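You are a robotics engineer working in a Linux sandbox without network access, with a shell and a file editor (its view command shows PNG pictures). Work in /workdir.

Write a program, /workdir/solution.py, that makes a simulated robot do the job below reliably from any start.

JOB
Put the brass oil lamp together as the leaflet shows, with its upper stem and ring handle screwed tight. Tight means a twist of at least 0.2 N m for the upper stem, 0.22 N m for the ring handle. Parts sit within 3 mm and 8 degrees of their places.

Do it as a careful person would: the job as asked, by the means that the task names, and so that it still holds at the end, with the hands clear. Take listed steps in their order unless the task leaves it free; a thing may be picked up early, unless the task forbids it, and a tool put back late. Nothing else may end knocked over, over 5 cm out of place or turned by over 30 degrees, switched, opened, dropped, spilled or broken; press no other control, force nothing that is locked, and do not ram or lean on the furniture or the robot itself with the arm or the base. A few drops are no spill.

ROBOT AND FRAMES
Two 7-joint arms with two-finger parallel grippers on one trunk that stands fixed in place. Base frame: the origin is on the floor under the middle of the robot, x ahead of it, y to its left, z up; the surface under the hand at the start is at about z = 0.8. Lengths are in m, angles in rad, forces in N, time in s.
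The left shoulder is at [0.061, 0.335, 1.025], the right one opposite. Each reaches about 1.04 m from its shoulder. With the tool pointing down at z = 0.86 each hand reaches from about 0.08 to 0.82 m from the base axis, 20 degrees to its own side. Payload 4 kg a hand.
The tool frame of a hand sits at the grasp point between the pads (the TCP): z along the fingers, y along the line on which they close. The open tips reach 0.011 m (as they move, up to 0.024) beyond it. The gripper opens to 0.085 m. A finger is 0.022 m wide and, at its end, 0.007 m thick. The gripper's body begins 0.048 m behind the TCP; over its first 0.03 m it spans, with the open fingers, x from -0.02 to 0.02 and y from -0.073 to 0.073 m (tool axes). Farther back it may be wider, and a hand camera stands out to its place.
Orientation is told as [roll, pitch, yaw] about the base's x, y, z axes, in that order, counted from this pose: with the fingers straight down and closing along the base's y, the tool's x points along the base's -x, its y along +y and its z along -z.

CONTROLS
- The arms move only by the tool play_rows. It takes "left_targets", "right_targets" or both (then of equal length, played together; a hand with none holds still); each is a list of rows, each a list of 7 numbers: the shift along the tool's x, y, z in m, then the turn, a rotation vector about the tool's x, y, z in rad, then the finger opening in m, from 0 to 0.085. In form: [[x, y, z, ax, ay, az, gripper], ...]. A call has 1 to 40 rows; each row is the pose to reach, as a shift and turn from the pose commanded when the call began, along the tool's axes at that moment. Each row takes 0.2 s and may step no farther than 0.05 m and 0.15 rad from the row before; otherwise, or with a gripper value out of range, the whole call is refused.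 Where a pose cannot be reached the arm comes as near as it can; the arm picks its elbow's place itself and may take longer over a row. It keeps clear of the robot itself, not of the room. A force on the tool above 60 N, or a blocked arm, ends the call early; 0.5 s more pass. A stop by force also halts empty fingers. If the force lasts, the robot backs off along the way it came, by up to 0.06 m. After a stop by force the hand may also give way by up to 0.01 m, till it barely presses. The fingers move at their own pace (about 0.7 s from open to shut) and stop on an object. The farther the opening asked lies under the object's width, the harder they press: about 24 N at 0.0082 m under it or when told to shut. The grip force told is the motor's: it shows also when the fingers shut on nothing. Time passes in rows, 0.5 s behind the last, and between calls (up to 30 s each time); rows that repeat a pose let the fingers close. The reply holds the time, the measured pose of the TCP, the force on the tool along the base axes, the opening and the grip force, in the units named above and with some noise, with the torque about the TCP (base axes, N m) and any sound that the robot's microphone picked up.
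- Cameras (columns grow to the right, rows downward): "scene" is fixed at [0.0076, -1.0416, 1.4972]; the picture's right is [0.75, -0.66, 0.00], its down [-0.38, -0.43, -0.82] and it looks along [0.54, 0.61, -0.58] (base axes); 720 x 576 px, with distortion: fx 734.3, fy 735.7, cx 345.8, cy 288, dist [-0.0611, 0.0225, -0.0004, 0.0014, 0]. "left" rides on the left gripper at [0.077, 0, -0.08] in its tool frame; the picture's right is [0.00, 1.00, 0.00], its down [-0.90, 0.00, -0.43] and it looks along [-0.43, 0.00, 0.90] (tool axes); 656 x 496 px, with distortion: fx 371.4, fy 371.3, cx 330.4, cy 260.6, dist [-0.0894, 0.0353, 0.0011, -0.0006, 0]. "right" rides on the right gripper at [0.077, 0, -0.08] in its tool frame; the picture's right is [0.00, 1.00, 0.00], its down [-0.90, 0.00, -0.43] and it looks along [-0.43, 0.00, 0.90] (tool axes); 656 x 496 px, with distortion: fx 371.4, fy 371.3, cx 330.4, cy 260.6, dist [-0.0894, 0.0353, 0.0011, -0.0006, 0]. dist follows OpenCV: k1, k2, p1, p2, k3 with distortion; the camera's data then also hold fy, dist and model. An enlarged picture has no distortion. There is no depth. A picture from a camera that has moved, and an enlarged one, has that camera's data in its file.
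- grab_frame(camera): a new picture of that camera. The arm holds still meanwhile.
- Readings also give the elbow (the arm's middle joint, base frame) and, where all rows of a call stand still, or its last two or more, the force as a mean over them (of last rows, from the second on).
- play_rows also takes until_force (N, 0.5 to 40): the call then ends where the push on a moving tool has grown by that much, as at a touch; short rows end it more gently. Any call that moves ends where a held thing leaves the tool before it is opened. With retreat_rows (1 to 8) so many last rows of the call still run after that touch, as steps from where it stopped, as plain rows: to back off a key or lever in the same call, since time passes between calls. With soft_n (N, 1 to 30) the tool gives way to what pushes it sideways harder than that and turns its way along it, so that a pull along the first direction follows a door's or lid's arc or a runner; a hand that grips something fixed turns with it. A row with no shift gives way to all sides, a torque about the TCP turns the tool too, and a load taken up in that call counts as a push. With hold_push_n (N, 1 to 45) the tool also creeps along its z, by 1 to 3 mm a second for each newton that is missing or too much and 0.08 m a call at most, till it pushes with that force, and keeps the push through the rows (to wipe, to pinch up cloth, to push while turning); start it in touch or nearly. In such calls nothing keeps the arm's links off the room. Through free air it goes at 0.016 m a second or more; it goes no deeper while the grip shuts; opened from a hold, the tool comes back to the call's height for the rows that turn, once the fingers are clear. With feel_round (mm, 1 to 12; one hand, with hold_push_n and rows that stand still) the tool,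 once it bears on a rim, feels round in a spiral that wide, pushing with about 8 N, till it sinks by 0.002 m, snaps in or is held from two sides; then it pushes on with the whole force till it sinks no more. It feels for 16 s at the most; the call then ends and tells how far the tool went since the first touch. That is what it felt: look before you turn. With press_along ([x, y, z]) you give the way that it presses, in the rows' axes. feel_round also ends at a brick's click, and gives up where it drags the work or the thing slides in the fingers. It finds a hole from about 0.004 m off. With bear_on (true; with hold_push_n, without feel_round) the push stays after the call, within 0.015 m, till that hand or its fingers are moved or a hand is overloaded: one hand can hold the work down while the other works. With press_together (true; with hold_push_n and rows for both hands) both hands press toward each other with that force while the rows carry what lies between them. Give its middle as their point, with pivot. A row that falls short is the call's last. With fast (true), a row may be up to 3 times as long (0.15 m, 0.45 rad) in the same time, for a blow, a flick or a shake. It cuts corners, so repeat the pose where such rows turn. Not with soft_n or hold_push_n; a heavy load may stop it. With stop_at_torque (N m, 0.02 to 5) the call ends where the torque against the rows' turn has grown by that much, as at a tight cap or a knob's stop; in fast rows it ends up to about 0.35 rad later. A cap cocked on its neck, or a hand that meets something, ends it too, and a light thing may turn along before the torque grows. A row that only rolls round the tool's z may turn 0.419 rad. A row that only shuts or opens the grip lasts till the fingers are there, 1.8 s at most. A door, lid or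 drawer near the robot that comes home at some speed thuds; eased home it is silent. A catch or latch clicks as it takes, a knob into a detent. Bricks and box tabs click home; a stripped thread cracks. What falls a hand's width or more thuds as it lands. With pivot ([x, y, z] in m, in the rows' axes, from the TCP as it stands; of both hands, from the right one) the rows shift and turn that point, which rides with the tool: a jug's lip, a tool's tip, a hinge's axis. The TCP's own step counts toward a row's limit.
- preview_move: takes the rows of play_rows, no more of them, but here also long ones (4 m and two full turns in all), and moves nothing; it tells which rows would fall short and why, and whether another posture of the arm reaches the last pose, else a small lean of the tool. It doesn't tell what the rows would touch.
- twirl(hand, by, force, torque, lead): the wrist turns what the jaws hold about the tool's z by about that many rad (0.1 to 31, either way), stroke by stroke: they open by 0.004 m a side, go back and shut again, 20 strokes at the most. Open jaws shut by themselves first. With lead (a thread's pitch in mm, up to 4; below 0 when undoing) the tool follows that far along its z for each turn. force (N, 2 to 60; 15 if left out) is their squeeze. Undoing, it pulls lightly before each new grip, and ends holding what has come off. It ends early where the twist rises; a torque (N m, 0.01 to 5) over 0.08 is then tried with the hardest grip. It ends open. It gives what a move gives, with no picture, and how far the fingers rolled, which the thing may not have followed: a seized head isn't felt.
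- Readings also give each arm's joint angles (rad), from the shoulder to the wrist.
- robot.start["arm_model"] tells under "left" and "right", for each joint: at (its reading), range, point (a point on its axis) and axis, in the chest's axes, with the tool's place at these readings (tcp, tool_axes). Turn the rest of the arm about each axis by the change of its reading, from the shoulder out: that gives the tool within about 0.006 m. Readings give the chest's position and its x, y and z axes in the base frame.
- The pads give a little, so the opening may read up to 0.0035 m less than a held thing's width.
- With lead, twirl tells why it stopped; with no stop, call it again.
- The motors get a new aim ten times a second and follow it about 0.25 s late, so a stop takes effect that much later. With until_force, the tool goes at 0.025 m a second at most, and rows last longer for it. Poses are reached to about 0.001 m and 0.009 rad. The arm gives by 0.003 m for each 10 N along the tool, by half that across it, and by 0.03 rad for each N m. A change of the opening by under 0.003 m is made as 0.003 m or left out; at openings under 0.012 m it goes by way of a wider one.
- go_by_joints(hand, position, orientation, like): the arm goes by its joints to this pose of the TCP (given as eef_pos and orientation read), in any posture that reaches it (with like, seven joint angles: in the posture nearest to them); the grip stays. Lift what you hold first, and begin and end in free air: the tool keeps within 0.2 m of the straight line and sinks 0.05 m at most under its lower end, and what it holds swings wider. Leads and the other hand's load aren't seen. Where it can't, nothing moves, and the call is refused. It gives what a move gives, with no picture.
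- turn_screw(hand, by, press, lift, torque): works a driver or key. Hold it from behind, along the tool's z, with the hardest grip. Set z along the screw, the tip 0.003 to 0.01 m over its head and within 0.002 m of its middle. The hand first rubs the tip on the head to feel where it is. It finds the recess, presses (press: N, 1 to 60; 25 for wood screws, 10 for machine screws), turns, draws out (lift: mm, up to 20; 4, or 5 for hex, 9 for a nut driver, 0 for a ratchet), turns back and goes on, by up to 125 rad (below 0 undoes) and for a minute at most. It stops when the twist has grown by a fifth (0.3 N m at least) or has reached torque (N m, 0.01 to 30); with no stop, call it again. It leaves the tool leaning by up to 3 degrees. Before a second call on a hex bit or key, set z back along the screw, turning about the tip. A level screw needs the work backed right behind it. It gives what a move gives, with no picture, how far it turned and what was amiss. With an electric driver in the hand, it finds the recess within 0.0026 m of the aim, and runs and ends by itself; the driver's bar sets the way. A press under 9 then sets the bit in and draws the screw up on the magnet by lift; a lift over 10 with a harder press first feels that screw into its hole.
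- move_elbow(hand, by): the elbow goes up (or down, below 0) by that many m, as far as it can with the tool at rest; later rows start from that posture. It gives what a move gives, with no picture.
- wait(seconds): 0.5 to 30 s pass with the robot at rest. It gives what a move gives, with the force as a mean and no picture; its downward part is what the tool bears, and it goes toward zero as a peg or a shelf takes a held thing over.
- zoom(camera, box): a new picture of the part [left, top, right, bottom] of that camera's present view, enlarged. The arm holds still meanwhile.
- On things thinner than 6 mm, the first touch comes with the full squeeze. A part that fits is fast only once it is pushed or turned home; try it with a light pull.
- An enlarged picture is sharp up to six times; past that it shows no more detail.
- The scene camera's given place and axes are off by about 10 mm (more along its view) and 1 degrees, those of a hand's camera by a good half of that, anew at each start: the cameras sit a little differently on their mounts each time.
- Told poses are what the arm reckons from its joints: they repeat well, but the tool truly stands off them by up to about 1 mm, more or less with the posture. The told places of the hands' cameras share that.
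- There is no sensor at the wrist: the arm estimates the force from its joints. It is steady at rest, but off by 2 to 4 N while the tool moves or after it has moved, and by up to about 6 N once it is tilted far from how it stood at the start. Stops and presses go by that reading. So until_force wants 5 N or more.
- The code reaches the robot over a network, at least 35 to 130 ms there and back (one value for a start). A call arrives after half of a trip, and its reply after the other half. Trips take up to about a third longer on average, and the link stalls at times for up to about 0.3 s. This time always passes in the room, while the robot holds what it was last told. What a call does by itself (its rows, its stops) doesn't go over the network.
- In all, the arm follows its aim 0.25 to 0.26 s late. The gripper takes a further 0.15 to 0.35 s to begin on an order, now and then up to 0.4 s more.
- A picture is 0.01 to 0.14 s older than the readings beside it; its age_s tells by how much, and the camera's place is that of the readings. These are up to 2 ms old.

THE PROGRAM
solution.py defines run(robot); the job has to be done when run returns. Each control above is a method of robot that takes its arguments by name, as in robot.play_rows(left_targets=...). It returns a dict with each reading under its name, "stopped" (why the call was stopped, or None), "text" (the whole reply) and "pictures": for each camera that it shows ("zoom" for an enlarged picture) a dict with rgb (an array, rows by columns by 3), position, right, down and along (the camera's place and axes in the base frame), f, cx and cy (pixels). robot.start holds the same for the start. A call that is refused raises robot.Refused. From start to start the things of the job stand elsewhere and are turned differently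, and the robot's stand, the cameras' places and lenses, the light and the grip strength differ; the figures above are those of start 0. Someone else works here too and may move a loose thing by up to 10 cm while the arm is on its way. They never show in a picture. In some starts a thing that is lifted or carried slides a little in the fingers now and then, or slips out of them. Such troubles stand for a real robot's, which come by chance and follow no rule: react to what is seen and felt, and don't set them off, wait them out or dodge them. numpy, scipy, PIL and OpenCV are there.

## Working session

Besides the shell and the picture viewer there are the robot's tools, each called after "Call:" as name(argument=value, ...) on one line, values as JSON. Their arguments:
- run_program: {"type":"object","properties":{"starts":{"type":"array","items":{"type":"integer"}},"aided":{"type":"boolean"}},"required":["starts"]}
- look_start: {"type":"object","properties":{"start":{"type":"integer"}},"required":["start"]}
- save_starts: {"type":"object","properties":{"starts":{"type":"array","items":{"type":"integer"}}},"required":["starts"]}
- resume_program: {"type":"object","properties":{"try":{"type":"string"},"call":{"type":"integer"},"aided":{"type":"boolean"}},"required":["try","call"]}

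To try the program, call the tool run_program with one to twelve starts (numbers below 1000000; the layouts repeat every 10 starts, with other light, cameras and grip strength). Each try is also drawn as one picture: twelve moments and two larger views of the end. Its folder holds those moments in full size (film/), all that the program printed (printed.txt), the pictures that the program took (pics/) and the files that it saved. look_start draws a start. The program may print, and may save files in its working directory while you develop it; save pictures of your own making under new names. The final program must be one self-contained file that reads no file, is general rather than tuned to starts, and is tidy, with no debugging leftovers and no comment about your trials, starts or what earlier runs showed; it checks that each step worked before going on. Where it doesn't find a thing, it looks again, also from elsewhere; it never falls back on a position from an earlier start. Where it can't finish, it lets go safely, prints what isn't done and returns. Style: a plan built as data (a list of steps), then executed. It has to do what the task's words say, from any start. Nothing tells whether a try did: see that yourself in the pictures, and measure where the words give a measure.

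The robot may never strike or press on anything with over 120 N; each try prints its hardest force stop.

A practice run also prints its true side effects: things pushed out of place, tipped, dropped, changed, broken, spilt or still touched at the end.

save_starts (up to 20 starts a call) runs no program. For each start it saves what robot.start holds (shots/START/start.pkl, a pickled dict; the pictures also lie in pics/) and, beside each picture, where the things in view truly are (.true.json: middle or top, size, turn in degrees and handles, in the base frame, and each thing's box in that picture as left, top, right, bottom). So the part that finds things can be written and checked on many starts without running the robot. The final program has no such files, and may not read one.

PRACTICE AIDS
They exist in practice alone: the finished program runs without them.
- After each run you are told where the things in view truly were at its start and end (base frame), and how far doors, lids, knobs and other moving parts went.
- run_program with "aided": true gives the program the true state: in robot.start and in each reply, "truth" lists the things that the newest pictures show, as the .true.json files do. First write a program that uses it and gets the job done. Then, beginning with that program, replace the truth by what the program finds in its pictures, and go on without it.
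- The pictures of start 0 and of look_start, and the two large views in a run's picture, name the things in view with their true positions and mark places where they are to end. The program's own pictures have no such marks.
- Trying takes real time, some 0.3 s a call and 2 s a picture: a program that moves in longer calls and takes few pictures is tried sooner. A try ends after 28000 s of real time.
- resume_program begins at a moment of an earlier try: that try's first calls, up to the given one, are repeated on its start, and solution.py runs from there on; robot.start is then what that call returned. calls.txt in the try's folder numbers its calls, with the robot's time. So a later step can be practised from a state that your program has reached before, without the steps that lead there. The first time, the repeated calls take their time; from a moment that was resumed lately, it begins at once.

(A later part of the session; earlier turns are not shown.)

```bash
cd /workdir; cat src/p_steps.py src/q_run.py src/o_place.py
```

```text
# ---------------------------------------------------------------- the steps

TRIMS = np.array([0, 7, 14, 21]) * MM
MEETINGS = np.array([(-0.02, 0.0, 0.36), (-0.02, 0.12, 0.3), (0.0, 0.16, 0.2)])
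BAR_LEAD = 4 * DEG  # tightening the ring handle draws the bar round by about this much


def best_transfer(bench, arms, thing, holds, goals, best=None):
    """The best way for either arm to take a thing to one of these goals, if it is better than the one given."""
    for arm in sorted(arms.values(), key=lambda arm: -SIDE[arm.hand] * thing.middle[1]):
        best = plan_transfer(bench, arm, thing, holds, goals, best.cost - 0.3 if best else np.inf) or best
    note("plan", thing.kind.name, len(holds.turns), len(goals), describe(best))  # dev
    return best


def put_away(bench, arm):
    """Puts down what an arm holds: where it came from or at a free place."""
    for goal in itertools.chain([Goal(arm.origin[None], 0.035)], table_goals(bench, arm.load)):
        stance = stance_with_load(bench, arm, goal)
        if stance:
            return set_down(bench, arm, stance)
    raise Trouble(f"there is no place to put down the {arm.load.kind.name}")


def set_aside(bench, arms, thing, trim=0.0):
    """Moves a thing to a free place, as upright as one grip can get it, and looks how it lies; tells whether there was a way."""
    goals, roomier = list(table_goals(bench, thing)), bench.trimmed(thing.middle, trim)
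    transfer = best_transfer(roomier, arms, thing, edge_grasps() if thing.kind is SHADE else grasps(thing.kind, rough=True), goals)
    if thing.kind is not SHADE and (not transfer or transfer.place.part[2, 2] < 0.9):
        transfer = best_transfer(roomier, arms, thing, pinches(thing, 40 if trim else 12), goals, transfer)
    if transfer:
        pick(bench, transfer)
        set_down(bench, transfer.arm, transfer.place)
        find_again(bench, arms, thing)
    return bool(transfer)


def plan_relay(bench, arms, shade, goal):
    """The best way for one hand to hold up a shade by its tab and for the other to take it on to a goal, or None."""
    by_tab, relays = edge_grasps()[edge_grasps().widths < 20 * MM], []
    for giver, meeting in itertools.product(arms.values(), MEETINGS):
        side = SIDE[giver.hand]
        poses = pose(rot(45 * DEG * side * EX), bench.spot + meeting * (1, side, 1)) @ YAWS
        first = plan_transfer(bench, giver, shade, by_tab, [Goal(poses, 0.0, lambda tools: 2 + 2 * side * tools[..., 1, 2])])
        if first:
            crowded = bench.with_clutter(np.r_[bench.clutter, Space.of_arm(giver, first.place.q_above, -0.01)])
            second = plan_transfer(crowded, giver.other, Thing(SHADE, first.place.part), grasps(SHADE), [goal])
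            note("relay", meeting, describe(first), "||", describe(second))  # dev
            relays += [(first, replace(second, thing=shade))] if second else []
    return min(relays, key=lambda relay: relay[0].cost + relay[1].cost, default=None)


def hand_over(bench, first, second):
    pick(bench, first)
    carry(bench, first.arm, first.place)
    first.arm.stance = first.place
    pick(bench, second)


def take(bench, arms, kind, goal):
    """Gets a part into a hand that can put it at a goal; gives that arm and its stance.

    Where no grip serves, the part is first laid down more handily, or its neighbours are moved away.
    A shade that has fallen flat cannot be stood up, so it is handed over.
    """
    for arm in (arm for arm in arms.values() if arm.load):
        stance = arm.load.kind is kind and stance_with_load(bench, arm, goal)
        if stance:
            return arm, stance
        put_away(bench, arm)
    for _ in range(4):
        things = sorted((thing for thing in bench.loose if thing.kind is kind), key=lambda thing: -thing.middle[2])
        if not things:
            raise Trouble(f"the {kind.name} is not to be seen")
        for thing in things:
            transfer = best_transfer(bench, arms, thing, grasps(kind), [goal])
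            if transfer:
                pick(bench, transfer)
                return transfer.arm, transfer.place
        relay = kind is SHADE and plan_relay(bench, arms, things[0], goal)
        if relay:
            hand_over(bench, *relay)
            return relay[1].arm, relay[1].place
        away = {other: reach_of(other, things[0].middle) for other in bench.loose if other.kind not in (kind, FOOT, SHADE)}
        neighbours = sorted((other for other in away if away[other] < 0.09), key=away.get)
        if not any(set_aside(bench, arms, thing, trim) for trim in TRIMS for thing in things + neighbours):
            break
    raise Trouble(f"there is no way to bring the {kind.name} to its place")


def stand(bench, arms, step):
    """Stands the foot where a hand can come straight down on the finished lamp."""
    foot = bench.part(FOOT)
    bench.spot = lamp_spot(bench, arms)
    note("spot", bench.spot / MM, foot.T[:3, 3] / MM, bench.edge)  # dev
    for arm in arms.values():
        choose_rest(bench, arm, bench.spot)
    for thing in bench.loose:
        if thing is not foot and reach_of(thing, bench.spot) < FOOT_ROOM and not set_aside(bench, arms, thing):
            raise Trouble(f"the {thing.kind.name} cannot be moved out of the foot's way")
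    if np.linalg.norm(foot.T[:3, 3] - bench.spot) > 5 * MM:
        set_down(bench, *take(bench, arms, FOOT, Goal(shifted(YAWS, bench.spot), 0.035)))
    foot.T = pose(p=foot.T[:3, 3])
    check_seats(bench, arms, [foot])
    return foot


def seats(bench, step):
    """The poses in which a step's part may end."""
    host = bench.part(step.host)
    turns = look_alikes(SHADE) if step.kind is SHADE else YAWS
    if step.kind is BAR:
        turns = spin(heading(bench.part(FONT).T) + BAR_LEAD - heading(host.T)) @ look_alikes(FONT)
    return host.T @ shifted(turns, np.array(step.seat) * MM)


def nearest_seat(bench, step, T):
    poses = seats(bench, step)
    return poses[np.argmax((poses[:, :3, :3] * T[:3, :3]).sum((1, 2)))]


def insert(bench, arm, stance, step):
    """Takes aim with the part that is held over its seat and slides it in; where it meets the rim, it aims a little aside."""
    thing, depth, misses = arm.load, step.depth * MM, 0
    for _ in range(8):
        mouth = nearest_seat(bench, step, stance.part)[:3, 3] + depth * UP
        arm.line(showing_pose(bench, arm, mouth))
        change = sight(bench, arm, bench.part(step.host), mouth)
        if change is None:
            break
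        if departure(stance.part, thing, stance.tool @ arm.hold) > 5 * MM:
            raise Trouble(f"the {thing.kind.name} has slid in the fingers")
        if change < 2.5 * MM:
            aside = 0.8 * MM * np.sqrt(misses) * rot(2.4 * misses * UP) @ EX
            if slide_in(arm, stance, shifted(nearest_seat(bench, step, stance.part), aside) @ inv(arm.hold), depth, step.short * MM):
                return
            withdraw(arm)
            misses += 1
    put_away(bench, arm)
    raise Trouble(f"the {thing.kind.name} could not be brought into its seat")


def shade_hand(bench):
    return "left" if sum(thing.T[1, 3] for thing in bench.things if thing.kind is SHADE) > 0 else "right"


def far_slot_first(bench, T):
    """The look-alike of the bar's pose that has its second slot away from the shades' side, where either hand can fill it."""
    return T if T[1, 0] * SIDE[shade_hand(bench)] > 0 else T @ spin(np.pi)


def slot_reach(bench, arms, bars):
    """For each pose of the bar, a cost for how awkwardly the arm on the shades' side gets to its two slots."""
    arm = arms[shade_hand(bench)]
    tools = tool_pose([[(x, 0, 0.095)] for x in (SLOT_RADIUS, -SLOT_RADIUS)], np.array([90, -90]) * DEG, 30 * DEG)
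    costs = arm.chain.postures((bars[:, None, None] @ tools).reshape(-1, 4, 4))[1].reshape(len(bars), 2, -1).min(2)
    note("slots", arm.hand, costs.ravel(), [heading(T) / DEG for T in bars])  # dev
    return 2 * np.minimum(costs, 3).sum(1)


def mount(bench, arms, step):
    """Slides a part over its rod or into its socket and lets it settle."""
    poses = seats(bench, step)
    later = slot_reach(bench, arms, poses) if step.kind is BAR else 0.0
    arm, stance = take(bench, arms, step.kind, Goal(poses, (step.depth + 14) * MM, lambda tools: poor_sight(tools) + later))
    thing = arm.load
    carry(bench, arm, stance)
    with contextlib.suppress(Slip):
        insert(bench, arm, stance, step)
    seat = nearest_seat(bench, step, stance.part)
    thing.T, thing.host, thing.lost = far_slot_first(bench, seat) if step.kind is BAR else seat, bench.part(step.host), False
    let_go(arm)
    bench.done[step] = thing
    check_seats(bench, arms, [thing])
    return thing


def winding_stance(bench, arms, thing, thread):
    """The arm that best comes straight down on a threaded part while the other braces the lamp, and its stance."""
    hold, goal, options = pose(TOOL_DOWN, thread.height * MM * UP), Goal(thing.T @ look_alikes(thing.kind), 0.0), []
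    for arm in arms.values():
        stance = Stances(bench, arm, thing, goal, hold[None], [thread.span * MM]).best(0)
        if stance:
            brace = bracing(bench, arm.other, thread.brace, stance.tool)
            note("screw", arm.hand, stance.cost, stance.q_back, "brace", brace and brace.cost)  # dev
            options.append((stance.cost + (0.5 * brace.cost if brace else 4), arm, stance))
    if not options:
        raise Trouble(f"no hand can come down on the {thing.kind.name}")
    return min(options, key=lambda option: option[0])[1:]


def screw(bench, arms, step):
    """Screws a part that stands on its thread tight; the bar under the ring handle is kept in line meanwhile."""
    thing, thread = bench.part(step.kind), step.thread
    arm, stance = winding_stance(bench, arms, thing, thread)
    reach_round(bench, arm, thing, stance, [arm, arm.other], 2 * MM)
    start, seat = arm.T, apply(thing.host.T, np.array(step.seat) * MM)
    winder = Winder(arm, thing, thread, seat)
    if hold_still(bench, arm.other, thread.brace) and thing.kind is RING:
        winder.ease()
        line_up_bar(bench, arm.other)
    try:
        tight = winder.wind_home()
    finally:
        turned = spin(heading(arm.T @ inv(start)) if thing.kind.turns else 0.0)
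        thing.T = shifted(pose(thing.T[:3, :3]) @ turned, seat + PITCH * max(winder.turns_left, 0) * UP)
    withdraw(arm.other)
    withdraw(arm)
    if not tight:
        raise Trouble(f"the {thing.kind.name} does not get tight")
    check_seats(bench, arms, [thing])
    if thing.kind is RING and abs(bar_skew(bench)) > 7 * DEG:
        raise Trouble("the bar is out of line")
    thing.kind is RING and note("skew", bar_skew(bench) / DEG)  # dev
    return thing


def finish(bench, arms, step):
    """Takes the hands away and checks the parts that nothing holds down."""
    for arm in arms.values():
        get_ready(bench, arm)
    check_seats(bench, arms, [thing for thing in bench.things if thing.kind in (WICK, BAR, RING, SHADE)])


@dataclass(eq=False)
class Step:
    """One thing to do. Lengths are in mm.

    seat: where the part ends in its host's frame; depth: how far it slides to get there; short: how high over it the fingers open.
    """
    action: callable
    kind: Kind = None
    host: Kind = None
    seat: tuple = None
    depth: float = 0.0
    short: float = 2.0
    thread: Thread = None

    def __str__(self):
        return self.action.__name__ + (f" the {self.kind.name}" if self.kind else "")


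BY_A_CUP = Brace(FONT, [((58, 0, 29), 18, side) for side in range(-40, 41, 10)])
BY_A_SLOT = Brace(BAR, [((58, 0, 8), 24.4, 0), ((58, 12, 8), 10.6, 90), ((58, -12, 8), 10.6, -90)])

PLAN = [
    Step(stand, FOOT),
    Step(mount, BALUSTER, FOOT, (0, 0, 28), 144),
    Step(mount, PAN, FOOT, (0, 0, 66), 106),
    Step(mount, BEAD, FOOT, (0, 0, 82), 90),
    Step(mount, FONT, FOOT, (0, 0, 100), 72),
    *[Step(mount, WICK, FONT, (x, y, 27.6), 12.4) for x, y in ((58, 0), (-58, 0), (0, 58), (0, -58))],
    Step(mount, LID, FOOT, (0, 0, 140), 32),
    Step(mount, STEM, FOOT, (0, 0, 165), 7, short=-1),
    Step(screw, STEM, seat=(0, 0, 160), thread=Thread(26, 26, 32, 0.4, least_twist=0.2, most_twist=0.42, brace=BY_A_CUP)),
    Step(mount, BAR, STEM, (0, 0, 40), 36),
    Step(mount, COLLAR, STEM, (0, 0, 54.2), 21.8),
    Step(mount, RING, STEM, (0, 0, 71.5), 4.5, short=-2.5),
    Step(screw, RING, seat=(0, 0, 66.2), thread=Thread(6.4, 36, 50, 0.08, least_twist=0.22, most_twist=0.38, brace=BY_A_SLOT)),
    *[Step(mount, SHADE, BAR, (x, 0, 3.2), 12.8) for x in (58, -58)],
    Step(finish),
]


# ---------------------------------------------------------------- carrying out the plan

ATTEMPTS = 7


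def get_bearings(bench, arms, step):
    """Frees the hands from tight places, and looks for the parts that have gone astray or that a step needs."""
    for arm in arms.values():
        withdraw(arm)
    if bench.drop_lost() or step.kind in bench.missing:
        search(bench, arms)


def next_step(bench):
    return next((step for step in PLAN if step not in bench.done), None)


def carry_out(bench, arms):
    """Does the steps in their order; after a setback it goes back to the first one that is not done."""
    setbacks = dict.fromkeys(PLAN, 0)
    while step := next_step(bench):
        try:
            get_bearings(bench, arms, step)
            step = next_step(bench)
            bench.done[step] = step.action(bench, arms, step)
            bench.tried.clear()
            checkpoint("s%d" % PLAN.index(step), (bench, arms))  # dev
        except Trouble as trouble:
            print(f"Setback ({step}): {trouble}")
            note("SETBACK", step, trouble), checkpoint("trouble", (bench, arms))  # dev
            setbacks[step] += 1
            if setbacks[step] == ATTEMPTS:
                raise


def give_up(bench, arms):
    """Puts down what the hands hold and takes them away."""
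    for arm in arms.values():
        with contextlib.suppress(Trouble):
            withdraw(arm)
        for unload in (put_away, put_straight_down):
            with contextlib.suppress(Trouble):
                if arm.load:
                    unload(bench, arm)
        with contextlib.suppress(Trouble):
            if arm.rest is not None:
                make_way(bench, arm)


def run(robot):
    robot = Recorder(robot)  # dev
    bench, readings = Bench(), dict(robot.start)
    arms = {hand: Arm(robot, hand, readings) for hand in HANDS}
    arms["left"].other, arms["right"].other = arms["right"], arms["left"]
    readings.pop("pictures")  # dev
    try:
        survey(bench, arms)
        checkpoint("survey", (bench, arms))  # dev
        carry_out(bench, arms)
        print("The lamp is together.")
    except Trouble as trouble:
        give_up(bench, arms)
        print(f"Gave up: {trouble}. Not done: {'; '.join(str(step) for step in PLAN if step not in bench.done)}.")


# ---------------------------------------------------------------- room on the table

RING_TOP, FOOT_ROOM = 0.285, 0.075
YAWS = spin(np.arange(24) * np.pi / 12)


def lamp_spot(bench, arms):
    """A place for the foot on the bare table, near enough for a hand to come straight down on the lamp's top.

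    Where the foot stands now will do if that is nearly as good as any.
    """
    y, back = (g.ravel() for g in np.meshgrid(np.arange(-0.16, 0.161, 0.005), np.arange(0.075, 0.26, 0.005)))
    spots = np.c_[np.polyval(bench.edge, y) + back, y, np.full(len(y), bench.table)]
    away = np.linalg.norm(spots - bench.part(FOOT).T[:3, 3], axis=1)
    cost = np.min([arm.chain.postures(tool_pose(spots + RING_TOP * UP, 0, 0))[1].min(1) for arm in arms.values()], 0)
    cost += 0.6 * ramp(back, 0.11, 0.075) + 2 * np.abs(y - bench.part(FOOT).T[1, 3]) - 0.2 * (away < 4 * MM)
    cost[bench.ground(spots, FOOT.shape.high[0] + 5 * MM) > bench.table] = np.inf
    if len(bench.clutter):
        cost += 5 * ramp(cKDTree(bench.clutter[:, :2]).query(spots[:, :2])[0], 0.2, 0.08) ** 2
    for thing in bench.things:
        if thing.kind is not FOOT:
            room = reach_of(thing, spots)
            cost += 0.6 * (room < FOOT_ROOM) + 0.15 * ramp(room, FOOT_ROOM + 0.03, FOOT_ROOM)
    if np.isinf(cost.min()):
        raise Trouble("the table has no free place for the foot within reach")
    return spots[cost.argmin()]


def reach_of(thing, spots):
    """How near a thing comes to each of these spots, seen from above."""
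    return cKDTree(apply(thing.T, thing.kind.shape.cloud(3 * MM))[:, :2]).query(spots[..., :2])[0]


def free_spots(bench, thing, count=4):
    """Level places with room round them where a thing can be put for a while, each with its cost."""
    radius, grid = thing.kind.shape.radius, field_points(0.015).reshape(-1, 2)
    spots = np.c_[grid, bench.ground(np.c_[grid, grid[:, 0]], radius + 3 * MM)]
    points = np.concatenate([bench.clutter] + [apply(T, shape.cloud(6 * MM)) for shape, T in bench.bodies([thing])[len(bench.mats):]])
    room = np.minimum(cKDTree(points[:, :2]).query(grid)[0], np.linalg.norm(grid - bench.spot[:2], axis=1) - FOOT_ROOM - 0.01) - radius
    inside = spots[:, 0] - np.polyval(bench.edge, spots[:, 1]) - radius
    cost = 2 * ramp(room, 0.07, 0.005) ** 2 + ramp(inside, 0.08, 0.02) + 3 * np.abs(spots[:, 0] - 0.58) + np.linalg.norm(spots - thing.middle, axis=1)
    level = spots[:, 2] == bench.ground(spots, -min(radius + 3 * MM, 0.04))
    cost[(room < 0.005) | (inside < 0.02) | (np.abs(spots[:, 1]) > 0.42) | (spots[:, 0] > 0.8) | ~level] = np.inf
    for _ in range(count):
        if np.isfinite(cost.min()):
            spot = spots[cost.argmin()]
            yield spot, cost.min()
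            cost[np.linalg.norm(spots - spot, axis=1) < 0.08] = np.inf


def table_goals(bench, thing):
    """Free places on the table for a thing, with the poses in which it can rest there; the more upright the better."""
    kind = thing.kind
    for spot, cost in free_spots(bench, thing):
        lying = [grounded(bench, kind, R @ turn[:3, :3], spot) for R in resting(kind)[kind in (WICK, SHADE):]
                 for turn in look_alikes(kind, 1)[:None if kind.turns and abs(R[2, 2]) < 0.99 else 1]]
        poses = np.concatenate([pose(p=spot) @ YAWS @ pose(p=-spot) @ T for T in lying])
        poses = poses[bench.above_ground(poses, kind.shape.vertices) > -1 * MM]
        yield Goal(poses, 0.03, lambda tools, costs=cost + 3 * angle_between(poses[:, :3, 2], UP): costs)
```

```bash
cd /workdir; cat src/c_parts.py src/g_arm.py src/x_dev.py; cat tmp/y0.py tmp/y1.py
```

```text
# ---------------------------------------------------------------- the lamp's parts, in mm, each standing upright

@dataclass(eq=False)
class Kind:
    """A sort of part.

    grips: (width, heading of the closing line in degrees, lowest and highest place that the pads touch).
    turns: how many turns about its axis look alike, 0 for a round part.
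    brass: the heights between which it always shows brass.
    rough_grips: further grips, good enough to shift it but not to mount it.
    """
    name: str
    shape: Shape
    grips: list
    turns: int = 0
    flips: bool = False
    count: int = 1
    brass: tuple = (0, 200)
    rough_grips: tuple = ()

    @property
    def height(self):
        return self.shape.high[2]


def font_lofts():
    lofts = [lathe([(4.3, 0), (14.7, 0), (24.4, 6), (27.5, 15.6), (26.5, 24), (25.1, 40), (21.8, 40), (21.8, 6),
                    (7, 6), (7, 34), (4.3, 34)])]
    for quarter in spin(np.arange(4) * np.pi / 2):
        lofts += [apply(quarter, loft) for loft in (
            tube((24, 0, 14.9), (42.5, 0, 13.2), 4.7), tube((42.5, 0, 13.2), (55.5, 0, 21), 4.7),
            lathe([(0, 21), (5.7, 21), (9, 25.2), (9, 40), (5.2, 40), (5.2, 29), (0, 29)], 20,
                  pose(p=CUP_RADIUS * EX)))]
    return lofts


def bar_lofts():
    lofts = [lathe([(4.3, 0), (10, 0), (10, 14.2), (4.3, 14.2)])]
    for x in (SLOT_RADIUS / MM, -SLOT_RADIUS / MM):
        lofts += [prism(oblong(21.9, 2.8, np.sign(x) * 30.9), 3, 9.2),
                  prism(oblong(5.3, 12.2, x), 0.6, 16, pocket=(oblong(2.35, 8.4, x), 3))]
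    return lofts


def ring_lofts():
    around = np.arange(16) * np.pi / 8
    return [lathe([(4.4, 0), (10.9, 0), (10.9, 11.8), (5.9, 18), (0, 18), (0, 10), (4.4, 10)], 24),
            lathe(np.c_[16 + 3.25 * np.cos(around), 3.25 * np.sin(around)], 32, pose(rot(EX * np.pi / 2), UP * 34.9 * MM))]


def shade_lofts():
    half = [(7.6, 12.1), (23.8, 28.3), (26.7, 49.9), (19.9, 65.5)]
    on_edge = pose(np.array([[0.0, 0, 1], [1, 0, 0], [0, 1, 0]]))
    return [prism(half + [(0, 72.5)] + [(-y, z) for y, z in half[::-1]], -0.95, 0.95, on_edge),
            prism(oblong(7.5, 6.05, 0, 6.05), -1.95, 1.95, on_edge)]


CUP_RADIUS, SLOT_RADIUS = 58 * MM, 58 * MM

FOOT = Kind("lamp foot", Shape(lathe(
    [(0, 0), (64.6, 0), (64.8, 3.8), (64.1, 6.2), (52, 13.1), (23, 20), (15.7, 23.7), (16.1, 26.1), (16.3, 27.7),
     (3.6, 27.7), (3.6, 171), (3, 172), (0, 172)], 48)), [(7.8, 0, 90, 110)])
BALUSTER = Kind("baluster", Shape(lathe(
    [(4.4, 0), (13.8, 0), (14, 3.9), (8.9, 7), (14.4, 14), (14.8, 17.6), (8.9, 31), (12.8, 33.8), (13, 38),
     (4.4, 38)])), [(32.5, 0, 13, 19)])
PAN = Kind("drip pan", Shape(lathe(
    [(4.4, 0), (30, 0), (53.7, 7.6), (54.1, 8.3), (52.8, 8.1), (30, 2), (12.1, 2), (12.1, 15.8), (4.4, 15.8)], 48)),
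    [(24.2, 0, 7, 16)])
BEAD = Kind("brass bead", Shape(lathe([(4.4, 0), (9, 0), (13.2, 5), (13.2, 13), (9, 18), (4.4, 18)])),
            [(27, 0, 6, 12)], flips=True)
FONT = Kind("oil font", Shape(*font_lofts()), [(55.4, 45, 15, 24)], turns=4)
WICK = Kind("wick holder", Shape(lathe(
    [(0, 0), (2.7, 0), (4.55, 2), (4.55, 12), (7.75, 12), (7.75, 25.6), (3.3, 28.3), (3.3, 34), (2, 36.5), (0, 36.5)], 24)),
    [(15.8, 0, 13, 25)], count=4, brass=(0, 28))
LID = Kind("font lid", Shape(lathe([(4.4, 0), (25.8, 0), (26, 2.8), (20.2, 7.7), (10, 10), (10, 20), (4.4, 20)])),
           [(20, 0, 12, 20)])
STEM = Kind("upper stem", Shape(lathe(
    [(4, 0), (12.9, 0), (12.9, 16.1), (6.8, 20), (10.5, 27.7), (6.8, 34.2), (11.9, 37), (11.9, 40), (3.75, 40),
     (3.75, 75), (3, 76), (0, 76), (0, 12), (4, 12)], 24)), [(26.2, 0, 7, 16), (7.6, 0, 48, 62)])
BAR = Kind("shade bar", Shape(*bar_lofts()), [(20, 90, 3, 13)], turns=2)
COLLAR = Kind("fluted collar", Shape(
    lathe([(4.8, 1.6), (9.4, 1.6), (14.4, 4.8), (14.4, 11.2), (13.7, 12), (4.8, 12)], 32, flutes=(8, 0.128)),
    lathe([(4.4, 1), (5.4, 0), (8.9, 0), (8.9, 1.6), (4.4, 1.6)])), [(27, 22.5, 5.5, 11.5), (29, 0, 5.5, 11.5)], turns=8)
RING = Kind("ring handle", Shape(*ring_lofts()), [(22, 90, 3, 11), (22, 0, 2, 10), (6.4, 90, 46, 53)], turns=2,
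            rough_grips=((38.5, 0, 34, 36),))
SHADE = Kind("lamp shade", Shape(*shade_lofts()), [(2, 0, 50, 62)], turns=2, count=2, brass=(13, 74))
KINDS = (FOOT, FONT, PAN, BAR, SHADE, LID, STEM, RING, BALUSTER, BEAD, COLLAR, WICK)


@dataclass(eq=False)
class Thing:
    """One part: its pose, the part that bears it once mounted, whether it has gone astray, and the turns that it was screwed."""
    kind: Kind
    T: np.ndarray
    host: "Thing" = None
    lost: bool = False
    wound: float = 0.0

    @property
    def body(self):
        return self.kind.shape, self.T

    @property
    def middle(self):
        return apply(self.T, self.kind.shape.middle)

    @property
    def corners(self):
        return apply(self.T, self.kind.shape.vertices)


# ---------------------------------------------------------------- the gripper, in its tool frame

CAMERA = pose(rot(rotvec(np.array([[0, -0.9026, -0.4305], [1, 0, 0], [0, -0.4305, 0.9026]]))), (0.077, 0.0, -0.081))
WIDE_OPEN = 0.085


def fingertip(gap):
    """How far beyond the TCP the fingers reach."""
    return np.sqrt(0.05706 ** 2 - (0.0375 - (WIDE_OPEN - gap) / 2) ** 2) - 0.0324


def gripper_boxes(gap):
    """Lower and upper corners of boxes that hold the half of the hand at positive y."""
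    tip, y = fingertip(gap) / MM, gap / 2 / MM
    boxes = [((-6.7, y, tip - 5), (6.7, y + 7.5, tip)),
             ((-11, y, tip - 38), (11, y + 7.5, tip - 3.4)),
             ((-8, y, tip - 38), (8, y + 13.5, tip - 12)),
             ((-14, y + 1, tip - 58), (14, y + 32, tip - 36)),
             ((-20, min(y + 1, 7 + y / 3), -48), (20, y + 22, tip - 42)),
             ((-21, -75, -82), (21, 75, -47)),
             ((-54, -30, -122), (0, 30, -78)),
             ((0, -25, -120), (97, 25, -77)),
             ((0, -50, -165), (93, 50, -130)),
             ((-46, -46, -330), (46, 46, -82))]
    return np.moveaxis(np.array(boxes, np.float32), 1, 0) * MM


@functools.cache
def finger_shape(gap_mm, boxes=4):
    """The fingers, or with more of the boxes the whole hand."""
    low, high = gripper_boxes(gap_mm * MM)[:, :boxes] / MM
    return Shape(*[prism(oblong((b[0] - a[0]) / 2 + 1.5, (b[1] - a[1]) / 2 + 0.7, 0, side * (a[1] + b[1]) / 2), a[2], b[2] + 1.5)
                   for a, b in zip(low, high) for side in (1, -1)])


def open_pads():
    """The two pads of the open hand, with their rounded ends."""
    around = np.linspace(0, np.pi / 2, 6)
    corner = np.c_[5.55 + 5.25 * np.cos(around), 5.35 + 5.25 * np.sin(around)]
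    outline = np.r_[[(10.8, -26.9)], corner, corner[::-1] * (-1, 1), [(-10.8, -26.9)]]
    return Shape(*[prism(outline, y, y + 6.75, pose(rot(EX * np.pi / 2))) for y in (42.8, -49.55)])


def fingers_in(view):
    """The fingers that stand in a hand camera's own picture."""
    return [(finger_shape(round(view.gap / MM)), view.tool)]


def hand_room(tools, gap, points, most=30 * MM):
    """For each tool pose, how far the hand stays from the nearest of these points; below zero if it is inside."""
    low, high = gripper_boxes(gap)
    room = np.full(len(tools), most)
    points = points.astype(np.float32)
    for first in range(0, len(tools), 40):
        T = tools[first:first + 40].astype(np.float32)
        local = (points - T[:, None, :3, 3]) @ T[:, :3, :3]
        local[..., 1] = np.abs(local[..., 1])
        k, n = np.nonzero(((local > low.min(0) - most) & (local < high.max(0) + most)).all(-1))
        out = np.maximum(low - local[k, n, None], local[k, n, None] - high)
        distance = np.sqrt((np.maximum(out, 0) ** 2).sum(-1)) + np.minimum(out.max(-1), 0)
        np.minimum.at(room, first + k, distance.min(-1, initial=most))
    return room


@functools.lru_cache(64)
def hand_corners(gap):
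    """Corners and edge middles of the hand's boxes."""
    low, high = gripper_boxes(gap)
    mix = np.array(list(itertools.product((0, 1), (0, 1), (0, 0.5, 1))))
    half = (low[:, None] + (high - low)[:, None] * mix).reshape(-1, 3)
    return np.concatenate([half, half * (1, -1, 1)])


# ---------------------------------------------------------------- one arm of the robot

class Trouble(Exception):
    """A move or a check went wrong."""


class Slip(Trouble):
    """The held thing has left the fingers."""


class Refusal(Trouble):
    """The robot would not do as it was told, and has not moved."""


TOOL_DOWN = np.diag([-1.0, 1.0, -1.0])
LOST_HOLD = "left the tool"


def tool_pose(p, yaw, tilt):
    """The tool leaning toward the heading yaw by tilt, with its camera on the upper side."""
    R = spin(np.add(yaw, np.pi))[..., :3, :3] @ TOOL_DOWN @ rot(np.multiply.outer(tilt, EY))
    return pose(R, p)


def between(A, B, step, turn=0.12):
    """Evenly spaced poses on the straight way from A to B, without A."""
    shift, twist = B[:3, 3] - A[:3, 3], rotvec(B[:3, :3] @ A[:3, :3].T)
    count = int(max(1, np.ceil(np.linalg.norm(shift) / step), np.ceil(np.linalg.norm(twist) / turn)))
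    share = np.arange(1, count + 1)[:, None] / count
    return pose(rot(share * twist) @ A[:3, :3], A[:3, 3] + share * shift)


class Arm:
    def __init__(self, robot, hand, readings):
        self.robot, self.hand, self.readings = robot, hand, readings
        chest = pose(np.array(readings["chest axes"]).T, readings["chest position"])
        self.chain = Chain(readings["arm_model"][hand], chest, SIDE[hand])
        self.lens = {key: readings["pictures"][hand][key] for key in ("f", "cx", "cy", "dist")}
        self.mount, self.camera_slide, self.camera_offset, self.offset = np.eye(4), np.eye(4), np.zeros(3), np.zeros(3)
        self.grip, self.gain = WIDE_OPEN, np.ones(3, np.float32)
        self.trail, self.shunned = [], []
        self.load = self.hold = self.origin = self.stance = self.other = self.rest = None

    def read(self, name):
        return np.array(self.readings[f"{self.hand}_{name}"])

    @property
    def told(self):
        return pose(Rotation.from_euler("xyz", self.read("orientation")).as_matrix() @ TOOL_DOWN, self.read("eef_pos"))

    @property
    def T(self):
        return shifted(self.told, self.offset)

    @property
    def q(self):
        return self.read("joint angles")

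    @property
    def gap(self):
        return float(self.read("finger_gap"))

    @property
    def body(self):
        return finger_shape(round(self.gap / MM), None), self.T

    @property
    def roll_left(self):
        """How far the last joint can still roll the tool clockwise."""
        return self.chain.limit[6, 1] - self.q[6] * np.sign(self.chain.axes[6] @ self.chain.home[:3, 2])

    def call(self, control, **arguments):
        """Uses a control, and checks that nothing has stopped it but what was asked to."""
        try:
            reply = getattr(self.robot, control)(**arguments)
        except self.robot.Refused as refusal:
            raise Refusal(f"{control} was refused: {refusal}") from None
        self.readings.update({key: value for key, value in reply.items() if key != "pictures"})
        stopped, thing = reply.get("stopped") or "", self.load
        if thing:
            thing.T = self.T @ self.hold
            if LOST_HOLD in stopped or (self.gap < 2 * MM and thing.kind is not SHADE):
                self.load, thing.lost = None, True
                raise Slip(f"the {thing.kind.name} slipped out of the fingers")
        if stopped and LOST_HOLD not in stopped and not {"until_force", "stop_at_torque", "feel_round"} & set(arguments):
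            raise Trouble(f"the {self.hand} arm was stopped: {stopped}")
        return reply

    def play(self, steps, **options):
        """Plays rows of shifts and turns; tells whether a touch or a twist ended them."""
        rows = np.c_[steps, np.full(len(steps), self.grip)].tolist()
        stopped = self.call("play_rows", **{f"{self.hand}_targets": rows}, **options)["stopped"]
        return bool(stopped) and LOST_HOLD not in stopped

    def rows(self, tools, **options):
        """Takes the tool through these poses; tells whether a touch stopped it."""
        for first in range(0, len(tools), 40):
            D = inv(tools[first - 1] if first else self.T) @ tools[first:first + 40]
            if self.play(np.c_[D[:, :3, 3], rotvec(D[:, :3, :3])], **options):
                return True
        if np.linalg.norm((tools[-1] - self.T)[:3, 3]) > 12 * MM:
            raise Trouble(f"the {self.hand} arm fell short")
        return False

    def line(self, goal, step=0.02, **options):
        return self.rows(between(self.T, goal, step), **options)

    def roll(self, by, step, **options):
        """Turns the tool about its own axis; tells whether a twist stopped it."""
        angles = np.linspace(0, by, 1 + int(np.ceil(abs(by) / step)))[1:]
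        return self.play(np.outer(angles, (0, 0, 0, 0, 0, 1)), **options)

    def fingers(self, opening):
        opening = float(np.clip(opening, 0, WIDE_OPEN))
        if opening != self.grip:
            self.grip = opening
            self.play(np.zeros((1, 6)))
            if self.readings["stopped"]:
                self.play(np.zeros((1, 6)))

    def swing_to(self, q):
        """Goes by the joints to this posture."""
        T = self.chain.forward(q[None])[0][0]
        angles = Rotation.from_matrix(T[:3, :3] @ TOOL_DOWN).as_euler("xyz")
        self.call("go_by_joints", hand=self.hand, position=T[:3, 3].tolist(), orientation=angles.tolist(), like=q.tolist())

    def correct(self, view):
        view.T = shifted(view.told @ self.camera_slide @ self.mount, self.camera_offset + self.offset)
        view.tool, view.gain = shifted(view.told_tool, self.offset), self.gain
        return view

    def frame(self):
        picture = self.call("grab_frame", camera=self.hand)["pictures"][self.hand]
        return self.correct(View(picture, self.hand, self.gap, self.told))

    def zoom(self, centre, radius):
        """An enlarged picture of the ball about centre."""
        lens, size = self.lens, np.array([656, 496])
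        x = apply(inv(self.T @ CAMERA @ self.mount), centre)
        uv = x[:2] / max(x[2], 0.03)
        spread = min(uv @ uv, 1.5)
        uv = uv * (1 + lens["dist"][0] * spread + lens["dist"][1] * spread ** 2) * lens["f"] + (lens["cx"], lens["cy"])
        half = np.clip(lens["f"] * radius / max(x[2], 0.03), 41, 248) * size / size[1]
        uv = np.clip(uv, half, size - half)
        box = np.r_[uv - half, uv + half].round().astype(int).tolist()
        picture = self.call("zoom", camera=self.hand, box=box)["pictures"]["zoom"]
        return self.correct(View(picture, self.hand, self.gap, self.told))


# ================================================================ development only
import pickle, time, os, sys, glob
np.seterr(all='ignore')
np.set_printoptions(precision=2, suppress=True, linewidth=200)
def keep(view, tag, **more):
    d = {k: v for k, v in view.__dict__.items() if k not in ("layers", "brass")}
    d["rgb"] = cv2.imencode(".png", view.rgb)[1]
    with open("views.pkl", "ab") as f:
        pickle.dump((tag, d, dict(more, call=Recorder.count)), f)
    return view
def _fmt(w):
    if isinstance(w, (float, np.floating)): return "%.2f" % w
    if isinstance(w, (list, tuple)): return "(" + " ".join(map(_fmt, w)) + ")"
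    return str(w)
def note(*words):
    with open("log.txt", "a") as f:
        print("#", Recorder.count, "cpu%.0f" % time.process_time(), *map(_fmt, words), file=f)
class Recorder:
    count = 0
    def __init__(self, robot):
        self.robot, self.Refused, self.start = robot, robot.Refused, robot.start
    def __getattr__(self, control):
        def call(**a):
            hand = a.get("hand") or a.get("camera") or ("left" if "left_targets" in a else "right")
            rows = a.get(hand + "_targets")
            opts = {k: (np.round(v, 3).tolist() if not isinstance(v, (str, bool)) else v) for k, v in a.items() if "targets" not in k and k not in ("hand", "camera", "like", "orientation")}
            what = f"{control} {hand[0]} " + (f"n{len(rows)} {np.array(rows[-1]) * (1000, 1000, 1000, 57.3, 57.3, 57.3, 1000)} " if rows else "") + str(opts or "")
            try:
                r = getattr(self.robot, control)(**a)
            except self.robot.Refused as e:
                print("R", what, "REFUSED", e, file=open("log.txt", "a")); raise
            Recorder.count += 1
            with open("log.txt", "a") as f:
                if hand + "_eef_pos" in r:
                    g = lambda n: np.array(r[f"{hand}_{n}"])
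                    print(Recorder.count, "t%.0f" % r["time"], what, "->", g("eef_pos") * 1000, "F", g("force").round(1), "M", g("moment"), "gap %.1f/%.0f" % (g("finger_gap") * 1000, g("finger_force")), (r["stopped"] or "").replace("the force on the tool changed by as much as was asked", "TOUCH").replace("; the commanded pose now lies on the row's line, as far along as the tool got", ""), file=f)
                    known = ("time:", "left_", "right_", "chest", "truth", "left joints allow", "right joints allow", "stopped in row")
                    rest = [l for l in r["text"].split("\n") if l.strip() and not l.startswith(known)]
                    if rest: print("    TEXT", " | ".join(rest)[:600], file=f)
                else:
                    print(Recorder.count, what, file=f)
            return r
        return call
class _P(pickle.Pickler):
    def persistent_id(self, o):
        if isinstance(o, Kind): return ("kind", o.name)
        if isinstance(o, Recorder): return ("robot",)
        if isinstance(o, Step): return ("step", PLAN.index(o))
        if isinstance(o, type) and o.__module__ == Kind.__module__: return ("class", o.__name__)
    def reducer_override(self, o):
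        if type(o).__module__ == Kind.__module__ and not isinstance(o, type) and not callable(o):
            return (object.__new__, (type(o),), {k: v for k, v in o.__dict__.items() if k not in ("layers", "brass", "pictures")})
        return NotImplemented
def checkpoint(name, state):
    note("CHECKPOINT", name)
    with open(f"state_{Recorder.count:04d}_{name}.pkl", "wb") as f:
        _P(f).dump(state)
def restore(path, robot):
    class U(pickle.Unpickler):
        def persistent_load(self, p):
            return robot if p[0] == "robot" else PLAN[p[1]] if p[0] == "step" else globals()[p[1]] if p[0] == "class" else next(k for k in KINDS if k.name == p[1])
    Recorder.count = int(os.path.basename(path).split("_")[1])
    out = U(open(path, "rb")).load()
    out[0].__dict__.setdefault("tried", []), out[0].__dict__.setdefault("unseated", [])
    for t in out[0].things: t.__dict__.setdefault("wound", 0.0)
    for a in out[1].values(): a.__dict__.setdefault("camera_slide", np.eye(4)), a.__dict__.setdefault("trail", []), a.__dict__.setdefault("shunned", [])
    return out
def describe(transfer):
    def one(st):
        z = st.tool[:3, 2]
        return 'tilt %.0f az %.0f camz %.2f open %.0f c %.2f' % (np.degrees(np.arccos(np.clip(-z[2], -1, 1))), np.degrees(np.arctan2(z[1], z[0])), st.tool[2, 0], st.opening * 1000, st.cost)
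    return transfer and '%s %.2f w%.0f | %s | %s' % (transfer.arm.hand, transfer.cost, transfer.width * 1000, one(transfer.pick), one(transfer.place))
def upgrade(bench, arms):
    """old pickles"""
    bench.done = {}
    for a in arms.values(): a.stance = a.origin = None
    for t in bench.things: t.host, t.lost = None, False
    for step in PLAN:
        c = [t for t in bench.things if t.kind is step.kind and getattr(t, "mounted", False)]
        if c and step.action is mount:
            t = min(c, key=lambda t: np.linalg.norm(t.T[:3, 3] - apply(bench.part(step.host).T, np.array(step.seat) * MM)))
            t.host = bench.part(step.host); bench.done[step] = t
            if t.kind is WICK: t.T = t.host.T @ pose(p=np.array(step.seat) * MM)
        elif c: bench.done[step] = c[0]
    return bench, arms
def spy(arm):
    """aided runs: the true turns of the lamp's parts"""
    if "truth" in arm.readings or getattr(spy, "on", False):
        arm.other.zoom(arm.T[:3, 3] - 0.05 * UP, 0.12)
        note("TRUE", *["%s %.0f z%.0f" % (t["name"].split()[-1], t["yaw"], t["centre"][2] * 1000) for t in arm.readings["truth"] if t["name"].split()[-1] in ("foot", "font", "stem", "bar", "handle", "lid", "holder")])
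def begin(robot, path):
    robot = Recorder(robot)
    bench, arms = restore(path, robot)
    step = next_step(bench)
    thing, thread = bench.part(step.kind), step.thread
    arm, stance = winding_stance(bench, arms, thing, thread)
    reach_round(bench, arm, thing, stance, [arm, arm.other], 2 * MM)
    return robot, bench, arm, thing, thread, step
def watch(bench, eye, tag, radius=0.11):
    v = keep(eye.zoom(bench.part(FOOT).T[:3, 3] + 0.1 * UP, radius), "watch")
    T = [t for t in eye.readings["truth"] if t["name"].split()[-1] in ("foot", "baluster", "pan", "bead", "font", "lid", "stem", "holder")]
    note("TRUE", tag, "t%.1f" % eye.readings["time"], *["%s %.0f%s z%.0f" % (t["name"].split()[-1][:3], t["yaw"], "/%d" % t["tilt"] if t["tilt"] else "", t["centre"][2] * 1000) for t in T])
    return sum(t["name"] == "wick holder" and abs(t["centre"][2] - 0.946) < 0.006 for t in T)
def run(robot):
    robot, bench, arm, thing, thread, step = begin(robot, glob.glob("/workdir/runs/051_start95/state_0428_*")[0])
    n = watch(bench, arm.other, "before")
    for k in range(10):
        arm.fingers(0.023)
        for j in range(7):
            if watch(bench, arm.other, "shut%d" % k) < n: return
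        arm.fingers(0.044)
        arm.call("wait", seconds=3)
```

```bash
cd /workdir; ls runs | tail -70 | tr '\n' ' '; echo; grep -h TRUE runs/041_start51/log.txt | tail -22 | cut -c1-220
```

```text
031_start41 031_start42 031_start43 031_start45 032_start41 033_start41 034_start41 035_start41 036_start50 036_start51 036_start52 036_start53 036_start54 036_start55 036_start56 036_start57 036_start58 036_start59 037_start51 038_start51 039_start51 040_start51 041_start51 042_start51 043_start51 044_start51 045_start51 046_start51 047_start51 048_start60 048_start61 048_start62 048_start63 048_start64 048_start65 048_start66 048_start67 048_start68 048_start69 049_start70 049_start71 049_start72 049_start73 049_start74 049_start75 049_start76 049_start77 049_start78 049_start79 050_start80 050_start81 050_start82 050_start83 050_start84 050_start85 050_start86 050_start87 050_start88 050_start89 051_start90 051_start91 051_start92 051_start93 051_start94 051_start95 051_start96 051_start97 051_start98 051_start99 053_start95 
```

```bash
cd /workdir; for r in 048_start67 048_start68 050_start87 051_start93 051_start95 051_start99; do echo == $r; grep -n -E "thud|CHECKPOINT s(4|8|9|10|11)$|braced|steady|wring|SETBACK" runs/$r/log.txt | cut -c1-150 | awk '/wring/{n++; if(n>4) next} {print}' | head -18; done
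```

```text
== 048_start67
339:# 269 cpu51 CHECKPOINT s4
485:# 365 cpu95 CHECKPOINT s8
527:# 391 cpu97 CHECKPOINT s9
540:# 399 cpu104 SETBACK mount the upper stem the fingers met something on the way to the upper stem
621:# 467 cpu113 SETBACK mount the upper stem the fingers met something on the way to the upper stem
697:# 530 cpu121 SETBACK mount the upper stem the fingers met something on the way to the upper stem
774:# 594 cpu129 SETBACK mount the upper stem the fingers met something on the way to the upper stem
851:# 657 cpu137 SETBACK mount the upper stem the fingers met something on the way to the upper stem
941:    TEXT heard: thud, thud, thud, thud
1061:# 813 cpu154 SETBACK mount the upper stem not in its seat: wick holder, wick holder, wick holder
1395:# 1095 cpu186 SETBACK mount the wick holder the wick holder is not to be seen
1528:# 1208 cpu198 SETBACK mount the wick holder the wick holder is not to be seen
1659:# 1319 cpu210 SETBACK mount the wick holder the wick holder is not to be seen
1792:# 1432 cpu222 SETBACK mount the wick holder the wick holder is not to be seen
1921:# 1540 cpu234 SETBACK mount the wick holder the wick holder is not to be seen
2045:# 1643 cpu244 SETBACK mount the wick holder the wick holder is not to be seen
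2172:# 1749 cpu255 SETBACK mount the wick holder the wick holder is not to be seen
== 048_start68
334:# 265 cpu47 CHECKPOINT s4
477:# 358 cpu80 CHECKPOINT s8
517:# 382 cpu82 CHECKPOINT s9
561:# 409 cpu85 CHECKPOINT s10
575:# 420 cpu86 steady (0.92 [ 0.3   0.94 -0.17] 0.04)
588:    TEXT heard: thud, thud, thud, thud
590:# 432 cpu86 wring 3.14 0.25 False 2.95 twist 0.08 [606.38 119.56] 6.14 6.16 26.80 20.9
596:# 437 cpu86 wring 3.14 0.25 False 2.57 twist 0.02 [606.13 119.71] 5.34 5.65 26.80 21.3
602:# 442 cpu86 wring 3.14 0.25 False 3.14 twist 0.02 [606.33 119.66] 4.64 5.02 26.80 20.9
608:# 447 cpu86 wring 3.14 0.25 False 3.13 twist 0.09 [606.18 119.71] 4.24 4.40 26.80 21.1
699:# 513 cpu89 SETBACK screw the upper stem not in its seat: wick holder, wick holder
880:# 655 cpu107 SETBACK mount the wick holder not in its seat: wick holder
1009:# 759 cpu122 SETBACK mount the wick holder the fingers missed the wick holder
1161:# 886 cpu137 SETBACK mount the wick holder the fingers missed the wick holder
1491:# 1158 cpu171 SETBACK mount the wick holder the wick holder is not to be seen
1610:# 1259 cpu182 SETBACK mount the wick holder the wick holder is not to be seen
1734:# 1365 cpu208 SETBACK mount the wick holder the wick holder is not to be seen
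1842:# 1456 cpu219 SETBACK mount the wick holder the wick holder is not to be seen
== 050_start87
352:# 271 cpu46 CHECKPOINT s4
495:# 364 cpu91 CHECKPOINT s8
538:# 390 cpu93 CHECKPOINT s9
623:# 447 cpu116 CHECKPOINT s10
637:# 457 cpu120 steady (1.14 [ 0.24 -0.97  0.  ] 1.00 0.04)
647:# 465 cpu120 braced 18.10 26.9 [-0.2  3.   0.1]
651:# 468 cpu120 wring 3.14 0.25 False 2.55 twist -0.03 [594.23 -38.73] 4.55 wound 0.41 25.30 15.8
657:# 473 cpu120 wring 3.14 0.25 False 2.97 twist 0.03 [594.18 -38.58] 3.45 wound 0.88 25.30 16.1
662:    TEXT heard: thud, thud, thud
664:# 478 cpu120 wring 3.14 0.25 False 3.13 twist 0.05 [594.13 -38.73] 3.95 wound 1.38 25.60 16.0
670:# 483 cpu120 wring 3.14 0.25 False 3.14 twist -0.08 [594.03 -38.78] 2.95 wound 1.87 25.60 15.7
762:# 549 cpu122 SETBACK screw the upper stem not in its seat: wick holder, wick holder, wick holder
1243:# 931 cpu189 SETBACK mount the wick holder the wick holder is not to be seen
1340:# 1011 cpu198 SETBACK mount the wick holder the wick holder is not to be seen
1437:# 1091 cpu208 SETBACK mount the wick holder the wick holder is not to be seen
1531:# 1168 cpu218 SETBACK mount the wick holder the wick holder is not to be seen
1627:# 1247 cpu227 SETBACK mount the wick holder the wick holder is not to be seen
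1722:# 1325 cpu237 SETBACK mount the wick holder the wick holder is not to be seen
== 051_start93
345:# 262 cpu58 CHECKPOINT s4
488:# 355 cpu105 CHECKPOINT s8
512:# 373 cpu107 SETBACK mount the font lid the font lid has slid in the fingers
542:# 388 cpu109 CHECKPOINT s9
584:# 413 cpu112 CHECKPOINT s10
597:# 422 cpu115 steady (1.09 [ 0.   -0.97 -0.26] -0.97 0.04)
606:# 429 cpu115 braced 18.00 25.6 [1.4 0.5 0. ]
610:# 432 cpu115 wring 3.14 0.25 False 2.76 twist -0.07 [559.06 -39.12] 3.74 wound 0.44 26.90 18.0
615:    TEXT heard: thud
617:# 437 cpu115 wring 3.14 0.25 False 2.83 twist -0.09 [559.11 -39.12] 4.14 wound 0.89 26.40 17.6
623:# 442 cpu115 wring 3.14 0.25 False 3.13 twist 0.00 [559.01 -38.87] 3.44 wound 1.39 26.40 17.1
629:# 447 cpu115 wring 3.14 0.25 False 3.13 twist 0.04 [559.06 -38.87] 2.04 wound 1.89 26.40 16.8
705:# 501 cpu117 SETBACK screw the upper stem not in its seat: wick holder, wick holder
871:# 624 cpu204 CHECKPOINT s8
888:# 637 cpu207 steady (1.09 [-0.16 -0.95 -0.26] -0.97 0.04)
897:# 644 cpu207 braced 17.50 25.8 [ 2.2 -0.8  0.6]
933:# 666 cpu208 CHECKPOINT s11
1158:# 810 cpu239 steady (0.68 [-0.42 -0.87 -0.26] -0.97 0.03)
== 051_start95
371:# 282 cpu62 CHECKPOINT s4
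518:# 377 cpu116 CHECKPOINT s8
561:# 403 cpu119 CHECKPOINT s9
602:# 428 cpu123 CHECKPOINT s10
618:# 440 cpu126 steady (1.08 [0.17 0.99 0.  ] 1.00 0.04)
630:# 450 cpu128 braced 17.70 19.5 [-1.  -1.4 -1.3]
633:    TEXT heard: thud, thud
635:# 453 cpu128 wring 3.14 0.25 False 3.00 twist 0.06 [564.01  93.88] 4.63 wound 0.48 25.50 18.0
641:# 458 cpu128 wring 3.14 0.25 True 0.24 twist 0.04 [564.01  93.88] 3.53 wound 0.52 25.50 4.7
647:# 463 cpu128 wring 3.14 0.25 False 3.13 twist -0.08 [563.91  94.13] 4.03 wound 1.01 25.50 4.3
651:# 466 cpu128 wring 3.14 0.25 False 3.08 twist -0.01 [564.01  94.08] 4.83 wound 1.51 25.50 4.0
745:# 535 cpu130 SETBACK screw the upper stem not in its seat: wick holder, wick holder
1074:# 803 cpu163 SETBACK mount the wick holder the wick holder is not to be seen
1201:# 911 cpu176 SETBACK mount the wick holder the wick holder is not to be seen
1323:# 1014 cpu188 SETBACK mount the wick holder the wick holder is not to be seen
1444:# 1117 cpu201 SETBACK mount the wick holder the wick holder is not to be seen
1571:# 1225 cpu215 SETBACK mount the wick holder the wick holder is not to be seen
1694:# 1328 cpu228 SETBACK mount the wick holder the wick holder is not to be seen
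== 051_start99
251:# 212 cpu51 SETBACK stand the lamp foot the left arm fell short
256:# 214 cpu52 SETBACK stand the lamp foot the left arm fell short
261:# 216 cpu52 SETBACK stand the lamp foot the left arm fell short
265:# 217 cpu53 SETBACK stand the lamp foot the left arm fell short
272:# 221 cpu54 SETBACK stand the lamp foot the left arm fell short
276:# 222 cpu54 SETBACK stand the lamp foot the left arm fell short
444:# 335 cpu80 CHECKPOINT s4
588:# 429 cpu125 CHECKPOINT s8
611:# 445 cpu128 SETBACK mount the font lid the font lid has slid in the fingers
641:# 460 cpu130 CHECKPOINT s9
767:    TEXT heard: thud, thud
807:# 581 cpu172 SETBACK mount the upper stem not in its seat: wick holder, wick holder
1001:# 729 cpu193 steady (1.14 [0.33 0.94 0.  ] 1.00 0.04)
1013:# 739 cpu195 braced 18.00 23.9 [-1.   2.1 -2.9]
1017:# 742 cpu195 wring 3.14 0.25 False 3.01 twist 0.08 [556.98  70.69] 5.72 wound 0.48 25.70 15.9
1023:# 747 cpu195 wring 3.14 0.25 False 2.48 twist -0.15 [557.33  70.79] 3.72 wound 0.87 25.70 18.2
1029:# 752 cpu195 wring 3.14 0.25 False 3.14 twist 0.01 [557.28  70.69] 4.02 wound 1.37 25.70 17.3
1035:# 757 cpu195 wring 3.14 0.25 False 3.14 twist -0.03 [557.58  70.64] 2.22 wound 1.87 25.70 18.3
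```

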